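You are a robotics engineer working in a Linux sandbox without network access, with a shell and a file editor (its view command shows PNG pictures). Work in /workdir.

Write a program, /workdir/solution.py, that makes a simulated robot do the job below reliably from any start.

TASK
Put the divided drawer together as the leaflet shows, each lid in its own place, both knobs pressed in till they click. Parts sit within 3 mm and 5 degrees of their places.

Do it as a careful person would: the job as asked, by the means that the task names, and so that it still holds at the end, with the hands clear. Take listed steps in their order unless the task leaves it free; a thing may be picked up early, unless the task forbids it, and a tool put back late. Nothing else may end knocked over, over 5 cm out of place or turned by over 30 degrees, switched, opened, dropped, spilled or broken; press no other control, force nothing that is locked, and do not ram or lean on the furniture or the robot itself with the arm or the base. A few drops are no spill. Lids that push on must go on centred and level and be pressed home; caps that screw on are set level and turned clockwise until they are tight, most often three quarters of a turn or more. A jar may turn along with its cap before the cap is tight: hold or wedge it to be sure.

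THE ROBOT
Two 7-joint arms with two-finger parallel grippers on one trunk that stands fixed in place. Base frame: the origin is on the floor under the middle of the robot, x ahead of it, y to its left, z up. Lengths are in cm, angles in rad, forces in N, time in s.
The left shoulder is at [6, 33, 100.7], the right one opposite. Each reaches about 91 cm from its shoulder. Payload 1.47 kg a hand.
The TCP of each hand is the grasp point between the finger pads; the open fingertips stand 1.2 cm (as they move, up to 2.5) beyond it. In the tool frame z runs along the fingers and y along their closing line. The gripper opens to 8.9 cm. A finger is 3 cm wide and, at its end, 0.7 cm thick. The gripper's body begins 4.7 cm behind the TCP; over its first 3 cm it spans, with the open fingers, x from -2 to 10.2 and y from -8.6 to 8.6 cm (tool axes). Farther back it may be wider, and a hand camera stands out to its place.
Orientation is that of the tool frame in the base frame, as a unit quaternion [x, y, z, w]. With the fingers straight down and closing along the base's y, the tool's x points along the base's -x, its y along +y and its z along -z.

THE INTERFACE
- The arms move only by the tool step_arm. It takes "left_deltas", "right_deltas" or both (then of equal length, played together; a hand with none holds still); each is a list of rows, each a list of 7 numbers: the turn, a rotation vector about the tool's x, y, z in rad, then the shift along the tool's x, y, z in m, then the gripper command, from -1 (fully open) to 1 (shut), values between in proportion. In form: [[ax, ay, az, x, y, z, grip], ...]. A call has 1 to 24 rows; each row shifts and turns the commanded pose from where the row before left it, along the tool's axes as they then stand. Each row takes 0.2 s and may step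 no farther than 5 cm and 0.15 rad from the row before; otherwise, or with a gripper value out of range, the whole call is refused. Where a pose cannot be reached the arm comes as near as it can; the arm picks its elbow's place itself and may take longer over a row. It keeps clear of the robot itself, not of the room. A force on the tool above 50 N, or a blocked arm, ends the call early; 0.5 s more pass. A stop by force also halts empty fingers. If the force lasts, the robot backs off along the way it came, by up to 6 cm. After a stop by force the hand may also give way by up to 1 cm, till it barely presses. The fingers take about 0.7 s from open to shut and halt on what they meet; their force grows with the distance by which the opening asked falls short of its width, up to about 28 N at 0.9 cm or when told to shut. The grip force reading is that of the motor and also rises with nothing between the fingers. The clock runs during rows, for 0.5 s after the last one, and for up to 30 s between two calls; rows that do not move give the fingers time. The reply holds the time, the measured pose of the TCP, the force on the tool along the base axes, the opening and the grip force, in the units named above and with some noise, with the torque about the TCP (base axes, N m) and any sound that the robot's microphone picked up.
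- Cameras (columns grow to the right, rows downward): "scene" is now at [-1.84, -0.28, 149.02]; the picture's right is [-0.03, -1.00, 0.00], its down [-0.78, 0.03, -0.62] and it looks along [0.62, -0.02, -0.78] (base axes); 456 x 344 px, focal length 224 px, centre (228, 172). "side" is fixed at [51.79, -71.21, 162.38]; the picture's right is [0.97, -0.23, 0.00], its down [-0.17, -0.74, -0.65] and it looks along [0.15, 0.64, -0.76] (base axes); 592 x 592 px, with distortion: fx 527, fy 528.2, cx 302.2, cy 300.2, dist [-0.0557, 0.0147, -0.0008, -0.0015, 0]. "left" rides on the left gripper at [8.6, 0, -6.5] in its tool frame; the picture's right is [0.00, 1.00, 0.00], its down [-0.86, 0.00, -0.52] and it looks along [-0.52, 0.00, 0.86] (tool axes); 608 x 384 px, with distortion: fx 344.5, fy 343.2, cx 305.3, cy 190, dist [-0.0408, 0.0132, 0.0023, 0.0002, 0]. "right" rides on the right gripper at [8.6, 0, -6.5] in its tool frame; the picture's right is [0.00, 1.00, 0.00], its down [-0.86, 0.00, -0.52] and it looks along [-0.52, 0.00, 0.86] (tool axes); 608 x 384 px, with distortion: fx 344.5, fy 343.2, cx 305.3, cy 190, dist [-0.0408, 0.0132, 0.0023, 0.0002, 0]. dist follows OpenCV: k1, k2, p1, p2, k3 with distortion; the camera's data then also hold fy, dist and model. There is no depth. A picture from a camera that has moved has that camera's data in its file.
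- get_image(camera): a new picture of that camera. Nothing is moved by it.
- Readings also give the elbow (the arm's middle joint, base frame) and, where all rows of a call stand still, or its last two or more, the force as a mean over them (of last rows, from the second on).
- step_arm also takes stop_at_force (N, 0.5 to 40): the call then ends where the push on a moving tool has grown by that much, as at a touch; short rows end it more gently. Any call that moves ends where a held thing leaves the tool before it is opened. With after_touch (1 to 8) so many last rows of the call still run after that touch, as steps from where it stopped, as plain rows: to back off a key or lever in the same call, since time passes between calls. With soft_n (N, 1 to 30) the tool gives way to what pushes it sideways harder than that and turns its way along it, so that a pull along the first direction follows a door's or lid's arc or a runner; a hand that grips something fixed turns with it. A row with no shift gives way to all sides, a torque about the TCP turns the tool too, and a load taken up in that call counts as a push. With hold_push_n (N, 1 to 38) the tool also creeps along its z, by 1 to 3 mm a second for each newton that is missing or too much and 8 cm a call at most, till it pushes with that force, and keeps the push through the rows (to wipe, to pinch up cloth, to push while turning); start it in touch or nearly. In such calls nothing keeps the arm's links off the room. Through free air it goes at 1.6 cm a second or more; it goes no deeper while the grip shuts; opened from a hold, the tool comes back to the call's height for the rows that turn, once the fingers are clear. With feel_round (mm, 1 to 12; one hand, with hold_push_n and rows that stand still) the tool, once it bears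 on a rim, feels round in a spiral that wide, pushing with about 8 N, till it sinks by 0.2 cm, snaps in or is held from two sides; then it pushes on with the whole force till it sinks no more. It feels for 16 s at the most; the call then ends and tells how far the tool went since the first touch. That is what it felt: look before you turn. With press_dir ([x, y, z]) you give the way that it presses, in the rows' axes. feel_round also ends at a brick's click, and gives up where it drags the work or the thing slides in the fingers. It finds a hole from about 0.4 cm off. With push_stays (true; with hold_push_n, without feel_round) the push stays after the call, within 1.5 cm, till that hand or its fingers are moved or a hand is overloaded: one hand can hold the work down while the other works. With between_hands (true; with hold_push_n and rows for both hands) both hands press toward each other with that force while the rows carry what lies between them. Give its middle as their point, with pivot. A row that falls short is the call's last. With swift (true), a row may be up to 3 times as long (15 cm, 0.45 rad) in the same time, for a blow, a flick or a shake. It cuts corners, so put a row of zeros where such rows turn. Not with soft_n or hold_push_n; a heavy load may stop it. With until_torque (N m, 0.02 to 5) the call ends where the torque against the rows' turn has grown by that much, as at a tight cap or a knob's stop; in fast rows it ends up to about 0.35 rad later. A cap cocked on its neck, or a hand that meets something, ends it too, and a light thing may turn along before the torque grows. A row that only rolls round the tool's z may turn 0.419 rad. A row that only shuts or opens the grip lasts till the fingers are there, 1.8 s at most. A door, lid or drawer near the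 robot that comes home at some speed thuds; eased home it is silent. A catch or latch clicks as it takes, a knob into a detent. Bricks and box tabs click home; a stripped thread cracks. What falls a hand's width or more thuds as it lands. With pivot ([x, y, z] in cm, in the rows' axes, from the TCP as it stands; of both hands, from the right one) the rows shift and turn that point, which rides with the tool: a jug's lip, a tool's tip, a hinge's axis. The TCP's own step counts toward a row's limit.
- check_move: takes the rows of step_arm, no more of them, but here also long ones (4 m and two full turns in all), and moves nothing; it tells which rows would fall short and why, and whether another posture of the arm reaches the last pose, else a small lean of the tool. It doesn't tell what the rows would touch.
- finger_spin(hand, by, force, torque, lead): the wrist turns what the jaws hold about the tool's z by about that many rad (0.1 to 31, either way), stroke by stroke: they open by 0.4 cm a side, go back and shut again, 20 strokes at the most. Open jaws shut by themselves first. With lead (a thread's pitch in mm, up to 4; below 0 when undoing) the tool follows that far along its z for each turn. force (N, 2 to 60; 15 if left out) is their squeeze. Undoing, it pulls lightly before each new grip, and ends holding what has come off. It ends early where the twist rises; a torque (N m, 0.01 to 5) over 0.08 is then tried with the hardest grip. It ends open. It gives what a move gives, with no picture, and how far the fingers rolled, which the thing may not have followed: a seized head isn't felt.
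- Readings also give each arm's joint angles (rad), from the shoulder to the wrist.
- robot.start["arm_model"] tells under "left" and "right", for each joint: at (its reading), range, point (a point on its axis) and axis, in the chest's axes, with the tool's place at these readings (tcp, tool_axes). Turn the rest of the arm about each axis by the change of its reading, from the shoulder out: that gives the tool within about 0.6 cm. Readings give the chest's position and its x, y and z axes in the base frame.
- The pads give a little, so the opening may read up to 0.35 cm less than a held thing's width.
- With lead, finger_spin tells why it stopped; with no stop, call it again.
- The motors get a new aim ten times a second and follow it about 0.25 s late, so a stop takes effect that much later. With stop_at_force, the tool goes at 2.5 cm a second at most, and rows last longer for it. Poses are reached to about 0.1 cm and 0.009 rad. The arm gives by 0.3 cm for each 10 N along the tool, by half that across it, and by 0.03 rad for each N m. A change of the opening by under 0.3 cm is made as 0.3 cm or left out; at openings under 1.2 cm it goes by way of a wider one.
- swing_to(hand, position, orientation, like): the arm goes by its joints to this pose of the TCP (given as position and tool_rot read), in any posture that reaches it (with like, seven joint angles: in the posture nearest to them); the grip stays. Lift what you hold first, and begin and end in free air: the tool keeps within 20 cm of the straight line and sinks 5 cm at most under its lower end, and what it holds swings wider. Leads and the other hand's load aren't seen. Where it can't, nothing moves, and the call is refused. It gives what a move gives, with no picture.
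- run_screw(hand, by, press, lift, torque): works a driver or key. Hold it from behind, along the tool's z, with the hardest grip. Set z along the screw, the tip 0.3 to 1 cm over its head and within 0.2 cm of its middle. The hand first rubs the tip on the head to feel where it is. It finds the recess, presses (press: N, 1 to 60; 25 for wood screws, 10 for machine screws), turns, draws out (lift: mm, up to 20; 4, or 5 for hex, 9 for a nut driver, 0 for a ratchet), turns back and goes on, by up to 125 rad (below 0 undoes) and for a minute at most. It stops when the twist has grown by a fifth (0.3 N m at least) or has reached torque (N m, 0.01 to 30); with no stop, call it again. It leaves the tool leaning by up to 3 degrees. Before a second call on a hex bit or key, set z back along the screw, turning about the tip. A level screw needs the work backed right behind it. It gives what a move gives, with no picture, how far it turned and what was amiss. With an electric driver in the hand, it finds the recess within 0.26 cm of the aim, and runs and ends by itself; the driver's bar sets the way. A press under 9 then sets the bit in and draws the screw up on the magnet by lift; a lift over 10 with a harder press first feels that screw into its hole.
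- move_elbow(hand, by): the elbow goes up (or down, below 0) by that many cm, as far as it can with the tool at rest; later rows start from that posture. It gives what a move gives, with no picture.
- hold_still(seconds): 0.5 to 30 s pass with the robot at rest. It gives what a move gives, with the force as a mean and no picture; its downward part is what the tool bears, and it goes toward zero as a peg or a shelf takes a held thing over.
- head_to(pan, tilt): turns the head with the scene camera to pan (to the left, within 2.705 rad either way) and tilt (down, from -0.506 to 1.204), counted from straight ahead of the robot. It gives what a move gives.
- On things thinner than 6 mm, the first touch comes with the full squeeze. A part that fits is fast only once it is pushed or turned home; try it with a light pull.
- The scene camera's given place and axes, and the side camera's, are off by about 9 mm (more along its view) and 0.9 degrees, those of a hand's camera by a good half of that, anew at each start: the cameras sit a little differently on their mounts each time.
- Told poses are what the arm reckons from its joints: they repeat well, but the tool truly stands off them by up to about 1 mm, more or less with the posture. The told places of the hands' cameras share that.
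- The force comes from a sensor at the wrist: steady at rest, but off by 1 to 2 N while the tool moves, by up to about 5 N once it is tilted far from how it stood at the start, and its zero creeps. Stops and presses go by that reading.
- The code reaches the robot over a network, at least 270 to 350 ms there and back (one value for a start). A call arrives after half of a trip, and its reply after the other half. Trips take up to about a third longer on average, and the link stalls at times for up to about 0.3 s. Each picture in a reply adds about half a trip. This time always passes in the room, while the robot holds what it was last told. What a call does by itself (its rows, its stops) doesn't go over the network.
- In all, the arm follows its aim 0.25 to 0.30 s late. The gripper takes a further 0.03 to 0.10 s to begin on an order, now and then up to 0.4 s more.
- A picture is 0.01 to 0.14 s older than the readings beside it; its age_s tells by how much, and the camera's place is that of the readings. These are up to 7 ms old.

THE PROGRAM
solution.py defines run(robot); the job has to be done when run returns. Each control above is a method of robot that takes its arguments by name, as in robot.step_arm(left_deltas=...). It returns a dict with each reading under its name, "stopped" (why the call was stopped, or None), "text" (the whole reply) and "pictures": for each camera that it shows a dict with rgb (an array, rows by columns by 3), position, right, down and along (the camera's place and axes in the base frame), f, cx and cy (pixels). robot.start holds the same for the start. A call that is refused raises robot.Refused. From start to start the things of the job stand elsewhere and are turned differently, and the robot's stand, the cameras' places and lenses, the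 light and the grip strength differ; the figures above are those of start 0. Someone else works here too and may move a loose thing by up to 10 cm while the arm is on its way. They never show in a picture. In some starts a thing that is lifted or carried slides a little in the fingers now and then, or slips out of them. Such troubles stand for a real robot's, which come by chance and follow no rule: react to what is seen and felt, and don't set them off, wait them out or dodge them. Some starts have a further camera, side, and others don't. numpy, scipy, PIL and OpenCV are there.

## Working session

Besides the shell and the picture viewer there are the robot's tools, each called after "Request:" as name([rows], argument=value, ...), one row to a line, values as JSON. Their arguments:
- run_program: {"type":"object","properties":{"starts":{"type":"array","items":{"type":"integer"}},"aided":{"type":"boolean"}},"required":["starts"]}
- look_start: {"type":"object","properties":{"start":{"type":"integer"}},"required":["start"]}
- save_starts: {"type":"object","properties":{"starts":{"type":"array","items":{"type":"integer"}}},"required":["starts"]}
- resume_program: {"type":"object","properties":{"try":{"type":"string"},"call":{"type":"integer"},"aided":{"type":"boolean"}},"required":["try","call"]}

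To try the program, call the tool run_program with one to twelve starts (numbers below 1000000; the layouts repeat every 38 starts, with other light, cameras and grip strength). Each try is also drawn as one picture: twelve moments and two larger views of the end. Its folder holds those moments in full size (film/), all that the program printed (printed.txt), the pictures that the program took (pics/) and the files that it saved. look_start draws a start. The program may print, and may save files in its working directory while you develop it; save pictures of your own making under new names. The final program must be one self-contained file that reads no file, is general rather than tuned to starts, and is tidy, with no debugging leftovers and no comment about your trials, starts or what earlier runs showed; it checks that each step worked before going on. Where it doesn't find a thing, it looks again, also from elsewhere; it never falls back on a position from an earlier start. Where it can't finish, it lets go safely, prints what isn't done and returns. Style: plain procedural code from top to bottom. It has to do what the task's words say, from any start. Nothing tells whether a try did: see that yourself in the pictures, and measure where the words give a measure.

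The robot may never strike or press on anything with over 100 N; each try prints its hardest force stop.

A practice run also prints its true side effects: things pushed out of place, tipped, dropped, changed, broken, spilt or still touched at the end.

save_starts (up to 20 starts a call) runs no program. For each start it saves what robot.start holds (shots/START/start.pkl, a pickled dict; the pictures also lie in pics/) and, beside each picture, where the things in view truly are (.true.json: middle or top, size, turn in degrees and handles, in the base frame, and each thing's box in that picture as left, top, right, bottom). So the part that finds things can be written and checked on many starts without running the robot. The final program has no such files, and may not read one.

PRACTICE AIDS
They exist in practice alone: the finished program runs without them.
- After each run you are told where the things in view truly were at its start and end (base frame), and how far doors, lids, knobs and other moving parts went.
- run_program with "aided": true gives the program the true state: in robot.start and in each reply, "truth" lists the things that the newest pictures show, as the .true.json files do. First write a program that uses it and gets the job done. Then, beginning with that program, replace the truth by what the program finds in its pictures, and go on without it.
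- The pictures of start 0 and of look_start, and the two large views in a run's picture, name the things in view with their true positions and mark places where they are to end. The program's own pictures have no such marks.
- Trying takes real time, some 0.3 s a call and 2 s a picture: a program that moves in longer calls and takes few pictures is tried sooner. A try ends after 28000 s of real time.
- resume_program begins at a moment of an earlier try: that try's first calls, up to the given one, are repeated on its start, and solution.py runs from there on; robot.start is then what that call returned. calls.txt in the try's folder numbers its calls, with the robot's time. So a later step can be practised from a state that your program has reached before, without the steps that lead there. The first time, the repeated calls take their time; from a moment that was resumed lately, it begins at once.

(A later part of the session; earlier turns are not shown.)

```bash
cd /workdir; ls; ls src dev runs; wc -l src/*.py
```

```text
dev
pics
runs
shots
solution.py
src
start0
v
dev:
base.py
build.sh
cam.py
hook.py
kin.py
leaf.pkl
mont.py
mount20.pkl
off.py
pk.py
r1.py
r2.py
r3.py
rect.py
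t1.py
t2.py
t3.py
t4.py
t5.py
t6.py
t7.py
t8.py
truth.py
vis.py
x1.py
x2.py
x3.py
x4.py

runs:
003_start20
004_start20
005_start20
006_start20
007_start20
008_start12
008_start16
009_start12
010_start12

src:
10_geometry.py
20_models.py
30_vision.py
40_arms.py
50_survey.py
60_handling.py
90_run.py
  139 src/10_geometry.py
  160 src/20_models.py
  302 src/30_vision.py
  246 src/40_arms.py
  208 src/50_survey.py
  270 src/60_handling.py
    8 src/90_run.py
 1333 total
```

```bash
cd /workdir; cat src/10_geometry.py src/20_models.py
```

```text
"""Puts the divided drawer together as its leaflet shows.

Every part is known by a solid model. The hand cameras are calibrated on the racks, and the
models' edges are fitted to their pictures to find the parts on the table, in the fingers and in
the drawer. The joints are then closed by touch, and each is checked before the next step.
Lengths are in cm; poses are 4 x 4 matrices in the base frame unless said otherwise.
"""
import itertools
import types

import cv2
import numpy as np
from scipy.spatial import ConvexHull
from scipy.spatial.transform import Rotation


# ---------------------------------------------------------------- poses

def rotation(vector):
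    angle = np.linalg.norm(vector)
    if angle < 1e-12:
        return np.eye(3)
    x, y, z = np.asarray(vector) / angle
    k = np.array([[0, -z, y], [z, 0, -x], [-y, x, 0]])
    return np.eye(3) + np.sin(angle) * k + (1 - np.cos(angle)) * k @ k


def rotation_vector(matrix):
    return Rotation.from_matrix(matrix[:3, :3]).as_rotvec()


def pose(matrix, position):
    result = np.eye(4)
    result[:3, :3] = matrix
    result[:3, 3] = position
    return result


def shift(x=0.0, y=0.0, z=0.0):
    return pose(np.eye(3), [x, y, z])


def turn(x=0.0, y=0.0, z=0.0):
    """The turn by a rotation vector given in degrees."""
    return pose(rotation(np.radians([x, y, z])), 0)


def inverse(T):
    return pose(T[:3, :3].T, -T[:3, :3].T @ T[:3, 3])


def apply(T, points):
    return np.asarray(points, float) @ T[:3, :3].T + T[:3, 3]


def from_twist(twist):
    return pose(rotation(twist[3:]), twist[:3])


def to_twist(T):
    return np.r_[T[:3, 3], rotation_vector(T)]


def heading(T):
    return np.degrees(np.arctan2(T[1, 0], T[0, 0]))


def wrap(angle, period=360.0):
    return (angle + period / 2) % period - period / 2


def distance(A, B):
    return np.linalg.norm(A[:3, 3] - B[:3, 3])


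def angle_between(A, B):
    return np.degrees(np.linalg.norm(rotation_vector(inverse(A) @ B)))


def between(A, B, share):
    return pose(A[:3, :3] @ rotation(share * rotation_vector(inverse(A) @ B)),
                A[:3, 3] + share * (B[:3, 3] - A[:3, 3]))


# ---------------------------------------------------------------- solids made of convex pieces

MOST_FACES = 14


def box(xs, ys, zs):
    return np.array(list(itertools.product(xs, ys, zs)), float)


def faces_of(corners):
    """Rows (normal, offset) that are negative inside the piece, padded to one length."""
    faces = []
    for face in ConvexHull(corners).equations:
        if not any(np.abs(face - other).max() < 1e-5 for other in faces):
            faces.append(face)
    return np.array(faces + [[0, 0, 0, -1e3]] * (MOST_FACES - len(faces)))


def depth_inside(faces, points):
    """How far each point lies inside the union of the pieces; below zero, about how far outside."""
    return -(faces[..., :3] @ points.T + faces[..., 3:]).max(1).min(0)


def solid(pieces, spacing=0.22, plain=()):
    """The pieces' faces, and points with tangents along the true edges of their union.

    Pieces in `plain` hide things and stand in the way, but give no edges.
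    """
    faces = np.array([faces_of(piece) for piece in list(pieces) + list(plain)])
    points, tangents, edges = [np.zeros((0, 3))], [np.zeros((0, 3))], [np.zeros(0, int)]
    ring = np.radians(np.arange(3, 360, 10))
    for corners, own in zip(pieces, faces):
        touching = np.abs(corners @ own[:, :3].T + own[:, 3]) < 1e-5
        for i, j in itertools.combinations(range(len(corners)), 2):
            length = np.linalg.norm(corners[j] - corners[i])
            if (touching[i] & touching[j]).sum() < 2 or length < 0.29:
                continue
            tangent = (corners[j] - corners[i]) / length
            count = max(2, int(round(length / spacing)))
            along = corners[i] + np.outer(np.linspace(0.13, length - 0.13, count), tangent)
            normal = own[touching[i] & touching[j]][0, :3]
            around = 0.02 * (np.outer(np.cos(ring), normal) + np.outer(np.sin(ring), np.cross(tangent, normal)))
            filled = (depth_inside(faces, (along[:, None] + around).reshape(-1, 3)) > 0).reshape(count, -1).sum(1)
            along = along[(np.abs(filled - 18) > 2) & (filled < 34)]
            points.append(along)
            tangents.append(np.tile(tangent, (len(along), 1)))
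            edges.append(np.full(len(along), len(edges)))
    points, tangents, edges = np.vstack(points), np.vstack(tangents), np.concatenate(edges)
    _, first = np.unique(np.round(points, 2) + 0.0, axis=0, return_index=True)
    first.sort()
    corners = np.vstack(list(pieces) + list(plain))
    return dict(pieces=list(pieces) + list(plain), faces=faces, points=points[first], tangents=tangents[first],
                edges=edges[first], corners=corners, low=corners.min(0), high=corners.max(0))


# ---------------------------------------------------------------- the parts
# A board's frame has x along it, y across it and z up from the middle of its foot. The drawer's
# frame is the bottom's: x from the front to the back, y to the left, z up from the table.

PITCH = 5.2
INNER_WIDTH, INNER_DEPTH = 25.4, 15.0
FLOOR, WALL_TOP, DIVIDER_HEIGHT = 1.0, 7.0, 4.0
WALL, FRONT_WALL, DIVIDER = 1.1, 1.8, 0.6
GROOVE, GROOVE_DEPTH = 0.7, 0.4
BOTTOM_HALF = (8.05, 13.15)
MIDDLE = -0.55
COLUMNS = PITCH * np.array([-1.5, -0.5, 0.5, 1.5])
ROWS = PITCH * np.array([-0.5, 0.5])
TAIL_TOP = 6.1
HOLE_HEIGHT = 3.7
LID_HALF, LID_PLUG, LID_TOP, PEG_TOP, PEG = 2.55, 0.7, 1.1, 2.6, 1.3
KNOB, KNOB_HEAD, KNOB_END, KNOB_TIP = 2.6, -1.82, -2.55, 1.15


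def lands(start, end, cuts, width):
    """The stretches between cuts of the given width."""
    marks = [start] + [c + s * width / 2 for c in cuts for s in (-1, 1)] + [end]
    return list(zip(marks[::2], marks[1::2]))


def prism(outline, zs):
    return np.array([(x, y, z) for x, y in outline for z in zs], float)


def upright(outline, ys):
    return np.array([(x, y, z) for x, z in outline for y in ys], float)


def dovetail(root, length, neck, tip, z_full, z_end, chamfer=0.12):
    """A sliding tail whose end at z_end is chamfered; length is signed along x."""
    sign, up = np.sign(length), np.sign(z_end - z_full)
    full = [(root, -neck / 2), (root, neck / 2), (root + length, -tip / 2), (root + length, tip / 2)]
    small = [(x - sign * chamfer * (x != root), y - np.sign(y) * chamfer) for x, y in full]
    return [prism(full, (z_full, z_end - 0.3 * up)), np.r_[prism(full, [z_end - 0.3 * up]), prism(small, [z_end])]]


def bottom_model():
    x, y = BOTTOM_HALF
    tongue = np.r_[box((-x, x), (-y + 0.15, y - 0.15), (0.5, FLOOR)), box((-x, x), (-y, y), (0.6, FLOOR - 0.1))]
    return solid([box((-x, x), (-y + 0.5, y - 0.5), (0, 0.5)), tongue])


def side_model(inward):
    """x counts from the middle of the drawer's inside; the grooves open toward y = inward."""
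    front, rear, slot = -INNER_DEPTH / 2, 9.8, INNER_DEPTH / 2 + WALL / 2
    outer, face = -WALL / 2, WALL / 2
    deep, shallow, zs = face - 0.53, face - GROOVE_DEPTH, (FLOOR + 0.04, WALL_TOP)
    pieces = [box((front, rear), (outer, deep), (0, WALL_TOP)), box((front, rear), (deep, face), (0, 0.46)),
              prism([(slot + 0.5, deep), (slot + 0.34, face), (rear, face), (rear, deep)], zs),
              prism([(slot - 0.5, deep), (slot - 0.34, face), (ROWS[1] + GROOVE / 2, face),
                     (ROWS[1] + GROOVE / 2, deep)], zs)]
    pieces += [box(xs, (deep, face), zs) for xs in lands(front, rear, ROWS, GROOVE)[:2]]
    pieces += [box((x - GROOVE / 2, x + GROOVE / 2), (deep, shallow), zs) for x in ROWS]
    pieces += dovetail(front, -0.9, 0.6, 1.0, FLOOR, TAIL_TOP)
    return solid([piece * [1, inward, 1] for piece in pieces])


def back_model():
    half, zs, floor = INNER_WIDTH / 2 - 0.03, (0, WALL_TOP - FLOOR), WALL / 2 - GROOVE_DEPTH
    pieces = [box((-half, half), (-WALL / 2, floor), zs)]
    pieces += [box(xs, (floor, WALL / 2), zs) for xs in lands(-half, half, COLUMNS, GROOVE)]
    for sign in (-1, 1):
        pieces += dovetail(sign * half, sign * 0.53, 0.6, 0.88, zs[1], 0)
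    return solid(pieces)


def front_model():
    half, slot, face = 14.88, (INNER_WIDTH + WALL) / 2, FRONT_WALL / 2
    deep, floor, stop = face - 0.93, face - GROOVE_DEPTH, TAIL_TOP + 0.05
    inner = COLUMNS[-1] + GROOVE / 2
    pieces = [box((-half, half), (-face, deep), (0, WALL_TOP)), box((-inner, inner), (deep, floor), (0, WALL_TOP)),
              box((-inner, inner), (floor, face), (0, FLOOR))]
    pieces += [box(xs, (floor, face), (FLOOR, WALL_TOP)) for xs in lands(-half, half, COLUMNS, GROOVE)[1:-1]]
    for sign in (-1, 1):
        ends = [prism([(inner, deep), (inner, face), (slot - 0.35, face), (slot - 0.56, deep)], (0, stop)),
                prism([(half, deep), (half, face), (slot + 0.35, face), (slot + 0.56, deep)], (0, stop)),
                box((inner, half), (deep, face), (stop, WALL_TOP))]
        pieces += [piece * [sign, 1, 1] for piece in ends]
    return solid(pieces)


def divider_model(length, cuts, slots_up):
    c, top, middle, half = 0.15, DIVIDER_HEIGHT, DIVIDER_HEIGHT / 2 - 0.05, length / 2
    outlines = [[(-half + c, 0), (half - c, 0), (half, c), (half, middle), (-half, middle), (-half, c)]]
    outlines += [[(a, middle), (b, middle), (b, top - c), (b - c, top), (a + c, top), (a, top - c)]
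                 for a, b in lands(-half, half, cuts, GROOVE)]
    if not slots_up:
        outlines = [[(x, top - z) for x, z in outline] for outline in outlines]
    return solid([upright(outline, (-DIVIDER / 2, DIVIDER / 2)) for outline in outlines])


def round_piece(radii, zs):
    around = np.radians(np.arange(0, 360, 30))
    return np.array([(r * np.cos(a), r * np.sin(a), z) for r, z in zip(radii, zs) for a in around])


def lid_model():
    square = (-LID_HALF, LID_HALF)
    plug = np.r_[box((-2.0, 2.0), (-2.0, 2.0), [0]), box((-2.2, 2.2), (-2.2, 2.2), (0.25, LID_PLUG))]
    return solid([box(square, square, (LID_PLUG, LID_TOP))],
                 plain=[plug, round_piece((PEG / 2, PEG / 2), (LID_TOP, PEG_TOP))])


def rack_model(slots, half):
    """slots: (y, thickness) of the boards, which stand on the plate between blocks."""
    low, high = min(slots)[0] - 2.15, max(slots)[0] + 2.15
    marks = [low] + sorted(y + s * (t / 2 + 0.05) for y, t in slots for s in (-1, 1)) + [high]
    blocks = [box((s * (half - 1.8), s * half), ys, (0.4, 2.0)) for s in (-1, 1) for ys in zip(marks[::2], marks[1::2])]
    return solid([box((-half, half), (low, high), (0, 0.4))] + blocks)


def knob_model():
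    """Turned about x, which points along the peg from the shoulder. It is seen by its silhouette."""
    profile = np.array([(KNOB_END, 0.7), (-2.4, 1.08), (-2.1, 1.3), (-1.55, 1.3), (-1.2, 0.9), (-0.75, 0.7), (0, 0.9),
                        (0.01, 0.4), (0.85, 0.4), (KNOB_TIP, 0.25)])
    pairs = list(zip(profile, profile[1:]))
    model = solid([], plain=[apply(turn(y=90), round_piece((a[1], b[1]), (a[0], b[0]))) for a, b in pairs])
    ring = np.radians(np.arange(0, 360, 5))
    ring = np.c_[np.ones(len(ring)), np.cos(ring), np.sin(ring)]
    rings = [(a + share * (b - a), (b - a) / np.linalg.norm(b - a)) for a, b in pairs for share in (0.15, 0.5, 0.85)]
    model["points"] = np.vstack([ring * [x, r, r] for (x, r), _ in rings])
    model["normals"] = np.vstack([ring * [-dr, dx, dx] for _, (dx, dr) in rings])
    model["edges"] = np.arange(len(model["points"])) // (3 * len(ring))
    return model


def holder_model():
    return solid([box((0, 1.8), (-4.55, 4.55), (0, 4.5)), box((1.8, 3.5), (-4.55, 4.55), (0, 0.7))])


def leaflet_model():
    return solid([apply(turn(y=30), box((0, 0.05), (-21, 21), (0, 29.7)))])


def fingertip(opening):
    """How far the fingertips stand beyond the TCP."""
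    return np.sqrt(5.5 ** 2 - (opening / 2 - 0.9) ** 2) - 3.0


def gripper_model(opening):
    """In the tool's frame. Its points cover the surface, to measure the room around it."""
    tip, y = fingertip(opening), opening / 2
    pad = np.r_[box((-1.55, 1.55), (y, y + 0.75), [tip]), box((-1.55, 1.55), (y, y + 1.3), [tip - 3.7])]
    knuckle = np.r_[box((-2, 2), (y + 0.1, y + 1.6), [tip - 3.7]), box((-2, 2), (y + 0.1, y + 3.6), [tip - 6]),
                    box((-2, 2), (0, y + 4.1), [-7.5])]
    trunk = [box((-4, 4), (-6.5, 6.5), (-16, -7.5)), box((4, 10.4), (-4.8, 4.8), (-12, -4.7)),
             box((-5.5, 5.5), (-5.5, 5.5), (-30, -16))]
    fingers = [piece * [1, sign, 1] for piece in (pad, knuckle) for sign in (-1, 1)]
    model = solid([], plain=fingers + trunk)
    model["fingers"] = solid([], plain=[piece + [0.15, 0, 0.1] for piece in fingers])
    model["points"] = np.unique([a + share * (b - a) for piece in model["pieces"]
                                 for a, b in itertools.combinations(piece, 2) for share in (0, 0.5, 1)], axis=0)
    return model
```

```bash
cd /workdir; cat src/30_vision.py src/40_arms.py
```

```text
# ---------------------------------------------------------------- fitting models to pictures
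# A body is a dict: its pose T in its parent's frame (a body, a hand's name or None) and a model.

CAMERA_MOUNT = pose(np.array([[0, 1, 0], [-0.8557, 0, -0.5175], [-0.5175, 0, 0.8557]]).T, [8.6, 0, -6.5])


def body(name, model, T, parent=None):
    return dict(name=name, model=model, T=T, parent=parent)


def chain(thing):
    """The thing and the bodies that it rides on, and the hand (or None) that they all hang on."""
    links = []
    while isinstance(thing, dict):
        links.append(thing)
        thing = thing["parent"]
    return links, thing


def place_of(thing, hands=None):
    links, hand = chain(thing)
    T = hands[hand] if hand else np.eye(4)
    for link in reversed(links):
        T = T @ link["T"]
    return T


def make_view(picture, mount, hands, hand=None, hiding=()):
    """A picture made ready for fitting. `mount` is the correction of its camera's told pose."""
    axes = np.array([picture["right"], picture["down"], picture["along"]], float).T
    told = pose(Rotation.from_matrix(axes).as_matrix(), picture["position"])
    hands = dict(hands)
    if hand:
        hands[hand] = told @ inverse(CAMERA_MOUNT)
    smooth = cv2.GaussianBlur(picture["rgb"].astype(np.float32), (0, 0), 0.8)
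    grey = smooth.mean(2, keepdims=True)
    colour = np.concatenate([grey, smooth[..., :1] - smooth[..., 2:], smooth[..., 1:2] - grey], 2)
    colour[..., 1] *= 0.6
    slopes = [cv2.Sobel(colour, cv2.CV_32F, *order, ksize=3, scale=1 / 8) for order in ((1, 0), (0, 1))]
    noise = np.median(np.linalg.norm(slopes[0], axis=2))
    return dict(rgb=picture["rgb"], slopes=slopes, noise=max(noise, 0.5), told=told, hand=hand, hands=hands,
                mount=mount, error=dict(body("error", None, np.eye(4)), rest=np.eye(4)), hiding=list(hiding),
                focal=np.array([picture["f"], picture.get("fy", picture["f"])]),
                centre=np.array([picture["cx"], picture["cy"]]) - 0.5,
                dist=np.array(picture.get("dist", np.zeros(5)), float))


def camera_of(view):
    return view["told"] @ view["error"]["T"] @ view["mount"]["T"]


def seen_place(view, thing):
    """The thing's pose in the camera's frame. What the camera's own hand holds shares its error."""
    if view["hand"] and chain(thing)[1] == view["hand"]:
        return inverse(view["told"] @ view["mount"]["T"]) @ place_of(thing, view["hands"])
    return inverse(camera_of(view)) @ place_of(thing, view["hands"])


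def project(view, points):
    """Pixels of points given in the camera's frame."""
    xy = np.clip(points[..., :2] / np.maximum(points[..., 2:], 0.5), -1.6, 1.6)
    x, y = xy[..., 0], xy[..., 1]
    k1, k2, p1, p2, k3 = view["dist"]
    r2 = x * x + y * y
    gain = 1 + r2 * (k1 + r2 * (k2 + r2 * k3))
    bent = np.stack([x * gain + 2 * p1 * x * y + p2 * (r2 + 2 * x * x),
                     y * gain + p1 * (r2 + 2 * y * y) + 2 * p2 * x * y], -1)
    return bent * view["focal"] + view["centre"]


def in_picture(view, pixels, margin=3):
    height, width = view["rgb"].shape[:2]
    return ((pixels >= margin) & (pixels <= [width - 1 - margin, height - 1 - margin])).all(-1)


def sample(image, pixels):
    flat = pixels.reshape(-1, 2).astype(np.float32)
    flat = np.r_[flat, np.zeros((-len(flat) % 1024, 2), np.float32)].reshape(-1, 1024, 2)
    values = cv2.remap(image, flat, None, cv2.INTER_LINEAR).reshape(-1, *image.shape[2:])
    return values[:pixels.size // 2].reshape(pixels.shape[:-1] + image.shape[2:])


def crosses(faces, eye, points):
    """Whether the line from each point to the eye runs through one of the convex pieces."""
    near = (faces[..., :3] @ points.T + faces[..., 3:] + 0.004).astype(np.float32)
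    far = (faces[..., :3] @ eye + faces[..., 3] + 0.004).astype(np.float32)[..., None]
    share = near / np.where(near == far, 1e-9, near - far)
    enters = np.where(near > 0, np.where(far > 0, 2, share), 0).max(1)
    leaves = np.where((near <= 0) & (far > 0), share, 1).min(1)
    return (enters < leaves).any(0)


def hidden(view, points, things):
    """Which points (camera frame) lie behind any of the things."""
    result = np.zeros(len(points), bool)
    for thing in list(things) + view["hiding"]:
        model, back = thing["model"], inverse(seen_place(view, thing))
        local = apply(back, points)
        bounds = np.c_[np.r_[np.eye(3), -np.eye(3)], np.r_[-model["high"], model["low"]] - 0.01]
        open_ = np.flatnonzero(~result & crosses(bounds[None], back[:3, 3], local))
        if len(open_):
            result[open_] = crosses(model["faces"], back[:3, 3], local[open_])
    return result


def edge_points(view, thing, things, step=4.0):
    """The thing's edge points that the camera sees, about `step` pixels apart: indices, pixels, normals."""
    model, T = thing["model"], seen_place(view, thing)
    points = apply(T, model["points"])
    pixels = project(view, points)
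    rounded = "normals" in model
    if rounded:
        normals, rays = model["normals"] @ T[:3, :3].T, points / np.linalg.norm(points, axis=1, keepdims=True)
    tangents = np.cross(normals, rays) if rounded else model["tangents"] @ T[:3, :3].T
    along = project(view, points + 0.02 * tangents) - pixels
    scale = np.linalg.norm(along, axis=1) / 0.02
    if rounded:
        chosen = np.abs((normals * rays).sum(1)) < 0.07
    else:
        chosen = np.arange(len(points)) % np.clip(np.round(step / (0.22 * scale + 1e-6)), 1, 6) == 0
    index = np.flatnonzero(chosen & (points[:, 2] > 2) & in_picture(view, pixels)
                           & (scale * points[:, 2] > 0.2 * view["focal"][0]))
    index = index[~hidden(view, points[index], things)]
    return index, pixels[index], along[index][:, ::-1] * [1, -1] / (0.02 * scale[index, None])


def edge_strength(view, pixels, normals):
    """The picture's slope across edges with the given normals, less what runs the wrong way."""
    gx, gy = (sample(slope, pixels) for slope in view["slopes"])
    across = np.linalg.norm(gx * normals[..., :1] + gy * normals[..., 1:], axis=-1)
    lengthwise = np.linalg.norm(gx * normals[..., 1:] - gy * normals[..., :1], axis=-1)
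    return across, lengthwise


def find_edges(view, pixels, normals, reach):
    """The three likeliest edges on each normal: offsets in pixels, and weights from 0 to 1."""
    offsets = np.arange(-np.ceil(reach) - 1, np.ceil(reach) + 1.1, 1.0)
    beside = normals[:, None, None, ::-1] * [1, -1] * np.array([-1.0, 0.0, 1.0])[:, None]
    spots = pixels[:, None, None] + normals[:, None, None] * offsets[:, None, None] + beside
    across, lengthwise = (a.mean(2) for a in edge_strength(view, spots, normals[:, None, None]))
    left, middle, right = across[:, :-2], across[:, 1:-1], across[:, 2:]
    peak = (middle > left) & (middle >= right) & (middle > 1.5 * lengthwise[:, 1:-1])
    over = np.maximum(middle / view["noise"] - 2.0, 0)
    weight = peak * over ** 2 / (over ** 2 + 16)
    exact = offsets[1:-1] + 0.5 * (right - left) / np.maximum(2 * middle - left - right, 1e-6) * peak
    best = np.argsort(-weight * np.exp(-0.5 * (exact / reach) ** 2), 1)[:, :3]
    return np.take_along_axis(exact, best, 1), np.take_along_axis(weight, best, 1)


def match(view, targets, things, reach):
    """Candidate picture edges for the seen edge points of each target."""
    seen = [(thing, *edge_points(view, thing, things)) for thing in targets]
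    seen = [entry for entry in seen if len(entry[1])]
    if not seen:
        return []
    all_pixels, all_normals = (np.vstack([entry[k] for entry in seen]) for k in (2, 3))
    matches = []
    for thing, index, pixels, normals in seen:
        gap = all_pixels[None].astype(np.float32) - pixels[:, None].astype(np.float32)
        across = np.abs(gap[..., 0] * normals[:, :1] + gap[..., 1] * normals[:, 1:])
        lengthwise = np.abs(gap[..., 0] * normals[:, 1:] - gap[..., 1] * normals[:, :1])
        crowded = ((across > 0.8) & (across < 3.5) & (lengthwise < 4) & (np.abs(normals @ all_normals.T) > 0.9)).any(1)
        offsets, weights = find_edges(view, pixels, normals, reach)
        edges = thing["model"]["edges"][index]
        trust = np.where(crowded, 0.15, 1.0) / np.sqrt(1 + np.bincount(edges)[edges] / 4)
        matches.append(dict(view=view, thing=thing, index=index, normals=normals, trust=trust, weights=weights,
                            found=(pixels * normals).sum(1)[:, None] + offsets))
    return matches


def match_rows(entry, columns):
    """A match's misses in pixels, and how they change with the twists of the bodies in `columns`."""
    view, thing, normals = entry["view"], entry["thing"], entry["normals"]
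    points = apply(seen_place(view, thing), thing["model"]["points"][entry["index"]])
    misses = entry["found"] - (project(view, points) * normals).sum(1)[:, None]
    pull = np.c_[normals, -(normals * points[:, :2]).sum(1) / points[:, 2]] * view["focal"][0] / points[:, 2:]
    links, hand = chain(thing)
    movers = [(link, seen_place(view, link), 1) for link in links] + [(view["mount"], np.eye(4), -1)]
    if not (hand and hand == view["hand"]):
        movers.append((view["error"], inverse(view["mount"]["T"]), -1))
    rows = np.zeros((len(points), 6 * len(columns)))
    for mover, T, sign in movers:
        if id(mover) in columns:
            local = pull @ T[:3, :3]
            k = 6 * columns[id(mover)]
            rows[:, k:k + 6] = sign * np.c_[local, np.cross(apply(inverse(T), points), local)]
    return misses, rows


def fit(views, targets, things, free, reaches=(6, 3, 2)):
    """Moves the free bodies until the targets' edges lie on the pictures' edges.

    `free` lists (body, spread): how far it may be off along and about its own axes (cm, degrees).
    Each target is left with "support", the share of its seen edges that were found, and "seen".
    """
    columns = {id(mover): k for k, (mover, _) in enumerate(free)}
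    priors = [mover.get("rest", mover["T"]).copy() for mover, _ in free]
    stiffness = np.concatenate([np.maximum(np.r_[s[:3], np.radians(s[3:])], 1e-5) ** -2.0 for _, s in free])
    for reach in reaches:
        matches = [entry for view in views for entry in match(view, targets, things, reach + 1)]
        for width in np.geomspace(0.6 * reach, max(0.25 * reach, 0.6), 4):
            normal = np.diag(stiffness)
            gradient = -stiffness * np.concatenate([to_twist(inverse(prior) @ mover["T"])
                                                    for prior, (mover, _) in zip(priors, free)])
            for entry in matches:
                misses, rows = match_rows(entry, columns)
                likely = entry["weights"] * np.exp(-0.5 * (misses / width) ** 2)
                weights = likely / (likely.sum(1, keepdims=True) + 0.15) * entry["trust"][:, None] / 0.5 ** 2
                normal += rows.T @ (rows * weights.sum(1)[:, None])
                gradient += rows.T @ (weights * misses).sum(1)
            for (mover, _), twist in zip(free, np.linalg.solve(normal, gradient).reshape(-1, 6)):
                mover["T"] = mover["T"] @ from_twist(twist)
    for thing in targets:
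        own = [entry for entry in matches if entry["thing"] is thing]
        hits = [((np.abs(match_rows(entry, {})[0]) < 1.2) & (entry["weights"] > 0.1)).any(1) for entry in own]
        thing["seen"] = sum(len(hit) for hit in hits)
        thing["support"] = sum(hit.sum() for hit in hits) / max(thing["seen"], 1)
    spreads = np.sqrt(np.diag(np.linalg.inv(normal))).reshape(-1, 6)
    for (mover, _), spread in zip(free, spreads):
        mover["spread"] = np.r_[spread[:3], np.degrees(spread[3:])]
    return matches


# ---------------------------------------------------------------- searching pictures

def grid(xs, ys, z, step):
    x, y = np.meshgrid(np.arange(xs[0], xs[1] + 0.01, step), np.arange(ys[0], ys[1] + 0.01, step))
    return np.c_[x.ravel(), y.ravel(), np.full(x.size, z)]


def around(point, radius, z, step):
    return grid((point[0] - radius, point[0] + radius), (point[1] - radius, point[1] + radius), z, step)


def pixels_of(view, points):
    return project(view, apply(inverse(camera_of(view)), points))


def wood_mask(view):
    """What is warmer in colour, or much brighter, than the grey mat."""
    smooth = cv2.GaussianBlur(view["rgb"].astype(np.float32), (0, 0), 1.2) + 8
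    warmth = np.log(smooth[..., 0] / smooth[..., 2])
    grey = warmth < np.percentile(warmth[::4, ::4], 30)
    return ((warmth > np.median(warmth[grey]) + 0.15) | (smooth[..., 0] > 235)).astype(np.float32)


def covered_mask(view, things):
    """What the given things, the fingers and the picture's border hide."""
    mask = np.zeros(view["rgb"].shape[:2], np.float32)
    for thing in list(things) + view["hiding"]:
        T = seen_place(view, thing)
        for piece in thing["model"]["pieces"]:
            corners = apply(T, piece)
            if corners[:, 2].min() > 0.5:
                cv2.fillConvexPoly(mask, cv2.convexHull(np.round(project(view, corners)).astype(np.int32)), 1.0)
    return cv2.dilate(mask, np.ones((3, 3), np.uint8))


def face_outline(model, T=np.eye(4), count=12):
    """Points and tangents round the top of the model's bounds, as it stands at T, and points on that face."""
    corners = apply(T, np.vstack(model["pieces"][:model.get("main")]))
    low, high = corners.min(0), corners.max(0)
    middle, half = np.r_[(low[:2] + high[:2]) / 2, high[2]], (high - low) / 2 * [1, 1, 0]
    points, tangents = [], []
    for along, across in ((0, 1), (1, 0)):
        shares = np.linspace(-0.85, 0.85, int(np.clip(count * half[along] / half.max(), 3, count)))
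        for sign in (-1, 1):
            points.append(middle + np.outer(shares, np.eye(3)[along] * half) + sign * np.eye(3)[across] * half)
            tangents.append(np.tile(np.eye(3)[along], (len(shares), 1)))
    inset = np.maximum(half - 0.7, 0)
    return np.vstack(points), np.vstack(tangents), middle + inset * [[0, 0, 0], [1, 1, 0], [-1, -1, 0], [1, -1, 0], [-1, 1, 0]]


def search(view, outlines, spots, yaws, known=(), count=1, apart=3.0):
    """The best poses, as (score from 0 to 1, pose), of wooden faces laid at each spot at each yaw."""
    points, tangents, inside = (np.vstack(part) for part in zip(*outlines))
    seen = 1 - covered_mask(view, known)
    bare = seen * (1 - wood_mask(view))
    found = []
    spots = spots[in_picture(view, pixels_of(view, spots), -20)]
    for yaw in yaws:
        T, left = turn(z=yaw), spots
        for point in apply(T, inside):
            left = left[sample(bare, pixels_of(view, left + point)) < 0.9] if len(left) else left
        left = left[sample(seen, pixels_of(view, left[:, None] + apply(T, points))).mean(1) > 0.55] if len(left) else left
        if not len(left):
            continue
        pixels = pixels_of(view, left[:, None] + apply(T, points))
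        along = pixels_of(view, left[:, None] + apply(T, points + 0.1 * tangents)) - pixels
        along /= np.linalg.norm(along, axis=2, keepdims=True) + 1e-9
        across, lengthwise = edge_strength(view, pixels, along[..., ::-1] * [1, -1])
        weights = sample(seen, pixels)
        scores = (np.clip((across - lengthwise) / (5 * view["noise"]), 0, 1) * weights).sum(1) / (
            0.8 * weights.sum(1) + 0.2 * len(points))
        found += [(scores[k], shift(*left[k]) @ T) for k in np.argsort(-scores)[:60 * count]]
    best = []
    for score, T in sorted(found, key=lambda entry: -entry[0]):
        if len(best) < count and all(distance(T, other) > apart for _, other in best):
            best.append((score, T))
    return best


# ---------------------------------------------------------------- the arms

HANDS = ("left", "right")
SHOULDERS = dict(left=np.array([6, 33, 100.7]), right=np.array([6, -33, 100.7]))
POSTURE = [0.5, 0.1, -0.3, 1.7, 0, 1, 0]
DOWN = turn(x=180)
OPEN = 8.86
CAMERA_LEAN = 31.15
TABLE = 74.0

job = types.SimpleNamespace()


class Setback(Exception):
    """A step went wrong; it may be tried again after a new look."""


def tool(hand):
    return pose(Rotation.from_quat(job.reading[hand + "_tool_rot"]).as_matrix(), job.reading[hand + "_position"])


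def tools():
    return {hand: tool(hand) for hand in HANDS}


def opening(hand):
    return job.reading[hand + "_gripper_width"]


def force(hand):
    return np.array(job.reading.get(hand + "_mean force", job.reading[hand + "_ft_force"]))


def place(thing):
    return place_of(thing, tools())


def pointing(yaw=0.0, tilt=0.0):
    """The fingers point down, the camera stands toward `yaw`, and the tips swing toward it by `tilt`."""
    return turn(z=yaw) @ turn(y=-tilt) @ DOWN


def bearing(hand, point):
    offset = np.asarray(point) - SHOULDERS[hand]
    return np.degrees(np.arctan2(offset[1], offset[0]))


def facing(T):
    """The yaw of a tool pose, as `pointing` counts it."""
    return heading(T @ turn(z=90)) + 90


def roll(hand, T):
    """About how far the last joint stands from the middle of its range, in degrees."""
    return wrap(facing(T) - bearing(hand, apply(T, [0, 0, -24.7])))


def reach_left(hand, T):
    """How much farther the arm could stretch at this pose of the tool; below 0 it is out of reach."""
    wrist = inverse(T)[:3] @ np.r_[SHOULDERS[hand], 1] - [0, 0, -24.7]
    span = np.hypot(np.hypot(wrist[0], wrist[1]) - 7.6, wrist[2])
    return min(65.7 - span, span - 14, (150 - abs(roll(hand, T))) / 3)


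def gripper_at(width):
    key = round(2 * width) / 2
    if key not in job.grippers:
        job.grippers[key] = gripper_model(key)
    return job.grippers[key]


def gap(model, T, things):
    """About the least distance between a model at T and the things; below 0 they overlap."""
    least = 5.0
    for thing in things:
        other, relative = thing["model"], inverse(T) @ place(thing)
        for a, b, M in ((model, other, relative), (other, model, inverse(relative))):
            points = apply(M, np.r_[b["corners"], b["points"][::2]])
            points = points[((points > a["low"] - least) & (points < a["high"] + least)).all(1)]
            if len(points):
                least = min(least, -depth_inside(a["faces"], points).max())
    return least


def room(T, width, but=()):
    """The gap between the gripper at T and the table or what stands on it."""
    model = gripper_at(width)
    standing = [thing for thing in job.things.values() if not chain(thing)[1] and all(thing is not b for b in but)]
    return min(gap(model, T, standing), apply(T, model["corners"])[:, 2].min() - TABLE)


def line(start, end, pace):
    count = int(np.ceil(max(distance(start, end) / pace, angle_between(start, end) / min(7.0, 6 * pace), 1e-6)))
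    return [between(start, end, (k + 1) / count) for k in range(count)]


def play(hand, poses, rest=0, **options):
    """Leads the tool from where it is through the poses. Tells why it was stopped, if it was."""
    poses = [tool(hand)] + list(poses)
    twists = [to_twist(inverse(a) @ b) for a, b in zip(poses, poses[1:])] + [np.zeros(6)] * rest
    rows = [[*map(float, twist[3:]), *map(float, twist[:3] / 100), job.grips[hand]] for twist in twists]
    for first in range(0, len(rows), 24):
        job.reading = job.robot.step_arm(**{hand + "_deltas": rows[first:first + 24]}, **options)
        if job.reading["stopped"]:
            return job.reading["stopped"]
    return None


def move(hand, *targets, pace=3.5, rest=0, **options):
    """Straight lines through the targets, `pace` cm a row."""
    starts = (tool(hand),) + targets
    return play(hand, [T for a, b in zip(starts, targets) for T in line(a, b, pace)], rest, **options)


def go(hand, *targets, pace=3.5, rest=0):
    """A move through free air, which must arrive."""
    for _ in range(3):
        stopped = move(hand, *targets, pace=pace, rest=rest)
        if stopped:
            raise Setback(f"the {hand} arm was stopped: {stopped}")
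        targets = targets[-1:]
        if distance(tool(hand), targets[0]) < 0.5 and angle_between(tool(hand), targets[0]) < 1.5:
            return
    raise Setback(f"the {hand} arm does not get there")


def set_opening(hand, width):
    job.grips[hand] = float(np.clip(1 - 2 * width / OPEN, -1, 1))
    play(hand, [], rest=1)


def held_by(hand):
    return next((thing for thing in job.things.values() if thing["parent"] == hand), None)


def lowest(hand, T):
    """The height of the lowest point of the gripper and what it holds, with the tool at T."""
    corners, thing = gripper_at(opening(hand))["corners"], held_by(hand)
    if thing:
        corners = np.r_[corners, apply(thing["T"], thing["model"]["corners"])]
    return apply(T, corners)[:, 2].min()


def lifted(hand, T, height):
    """T raised until all hangs at least `height` over the table, and drawn in if the arm needs that."""
    T = shift(z=max(0, TABLE + height - lowest(hand, T))) @ T
    inward = (SHOULDERS[hand] - T[:3, 3]) * [1, 1, 0]
    for _ in range(12):
        if reach_left(hand, T) > 0.5 or np.linalg.norm(inward) < 45:
            break
        T = shift(*(inward / np.linalg.norm(inward))) @ T
    return T


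def clear_of_leaflet(hand, poses):
    if "leaflet" not in job.things:
        return True
    leaflet, thing = [job.things["leaflet"]], held_by(hand)
    return all(gap(gripper_at(opening(hand)), T, leaflet) > 1 and (not thing or gap(thing["model"], T @ thing["T"], leaflet) > 1)
               for a, b in zip(poses, poses[1:]) for T in line(a, b, 3.0))


def travel(hand, target, height=10.0, rest=2):
    """Goes up, over everything on the table, and down to the target; the other arm makes way."""
    other = HANDS[hand == "left"]
    if job.busy == other:
        park(other)
    job.busy = hand
    start, end = lifted(hand, tool(hand), height), lifted(hand, target, height)
    middle = between(start, end, 0.5)
    halfway = (roll(hand, start) + roll(hand, end)) / 2
    if abs(halfway - roll(hand, middle)) > 60:
        middle = pose(pointing(bearing(hand, middle[:3, 3]) + halfway)[:3, :3], middle[:3, 3])
    middle = lifted(hand, middle, height)
    for back in (0, 6, 12, 20):
        way = [start, shift(x=-back) @ middle, end]
        if clear_of_leaflet(hand, way):
            break
    way = [T for T in way if distance(T, tool(hand)) > 0.3 or angle_between(T, tool(hand)) > 2]
    go(hand, *way, target, rest=rest)


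def parking(hand):
    return shift(32, 1.3 * SHOULDERS[hand][1], 106) @ pointing()


def park(hand):
    job.busy = hand
    travel(hand, parking(hand), rest=0)
    job.busy = None


def unwind(hand):
    """From any posture to the parking place, with the last joint in the middle of its range."""
    T = parking(hand)
    move(hand, shift(z=max(0, T[2, 3] - tool(hand)[2, 3])) @ tool(hand))
    for _ in range(2):
        try:
            job.reading = job.robot.swing_to(hand=hand, position=T[:3, 3].tolist(), like=POSTURE,
                                             orientation=Rotation.from_matrix(T[:3, :3]).as_quat().tolist())
            return
        except job.robot.Refused:
            move(hand, pose(tool(hand)[:3, :3], T[:3, 3]))
    side = np.sign(job.reading[hand + "_joint angles"][6] * SHOULDERS[hand][1])
    go(hand, pose(pointing(90 * side)[:3, :3], T[:3, 3]), T)


# ---------------------------------------------------------------- looking

def look(hand):
    """A picture from the hand's camera, made ready for fitting."""
    picture = job.robot.get_image(camera=hand)["pictures"][hand]
    fingers = body("fingers", gripper_at(opening(hand))["fingers"], np.eye(4), hand)
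    return make_view(picture, job.mounts[hand], tools(), hand, [fingers])


def viewpoint(hand, target, away, yaw=0.0, lean=0.0):
    """A tool pose whose camera looks down at the target from `away` cm, leaning toward the arm if need be.

    With `lean` above 0 the camera looks toward its own side, below 0 toward the fingers' side.
    """
    axis = apply(turn(z=bearing(hand, target)), [0, -1, 0])
    for extra in (0, 8, -8, 16, -16, 24, -24, 32, 40, 48):
        T = turn(*(extra * axis)) @ pointing(yaw, CAMERA_LEAN + lean)
        camera = T @ CAMERA_MOUNT
        T = shift(*(np.asarray(target) - away * camera[:3, 2] - camera[:3, 3])) @ T
        if reach_left(hand, T) > 2 and room(T, opening(hand)) > 2:
            return T
    return None


def look_at(hand, target, away, yaw=0.0, lean=0.0):
    """A list of one view, or an empty list if the camera cannot get there."""
    T = viewpoint(hand, target, away, yaw, lean)
    if T is None:
        return []
    travel(hand, T)
    return [look(hand)]


def refine(views, targets, free, reaches=(6, 3, 2)):
    """Fits the free bodies; each view may be off by as much as the arm's readings are."""
    errors = [(view["error"], [0.02] * 3 + [0.04] * 3) for view in views[:-1]]
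    return fit(views, targets, list(job.things.values()), list(free) + errors, reaches)
```

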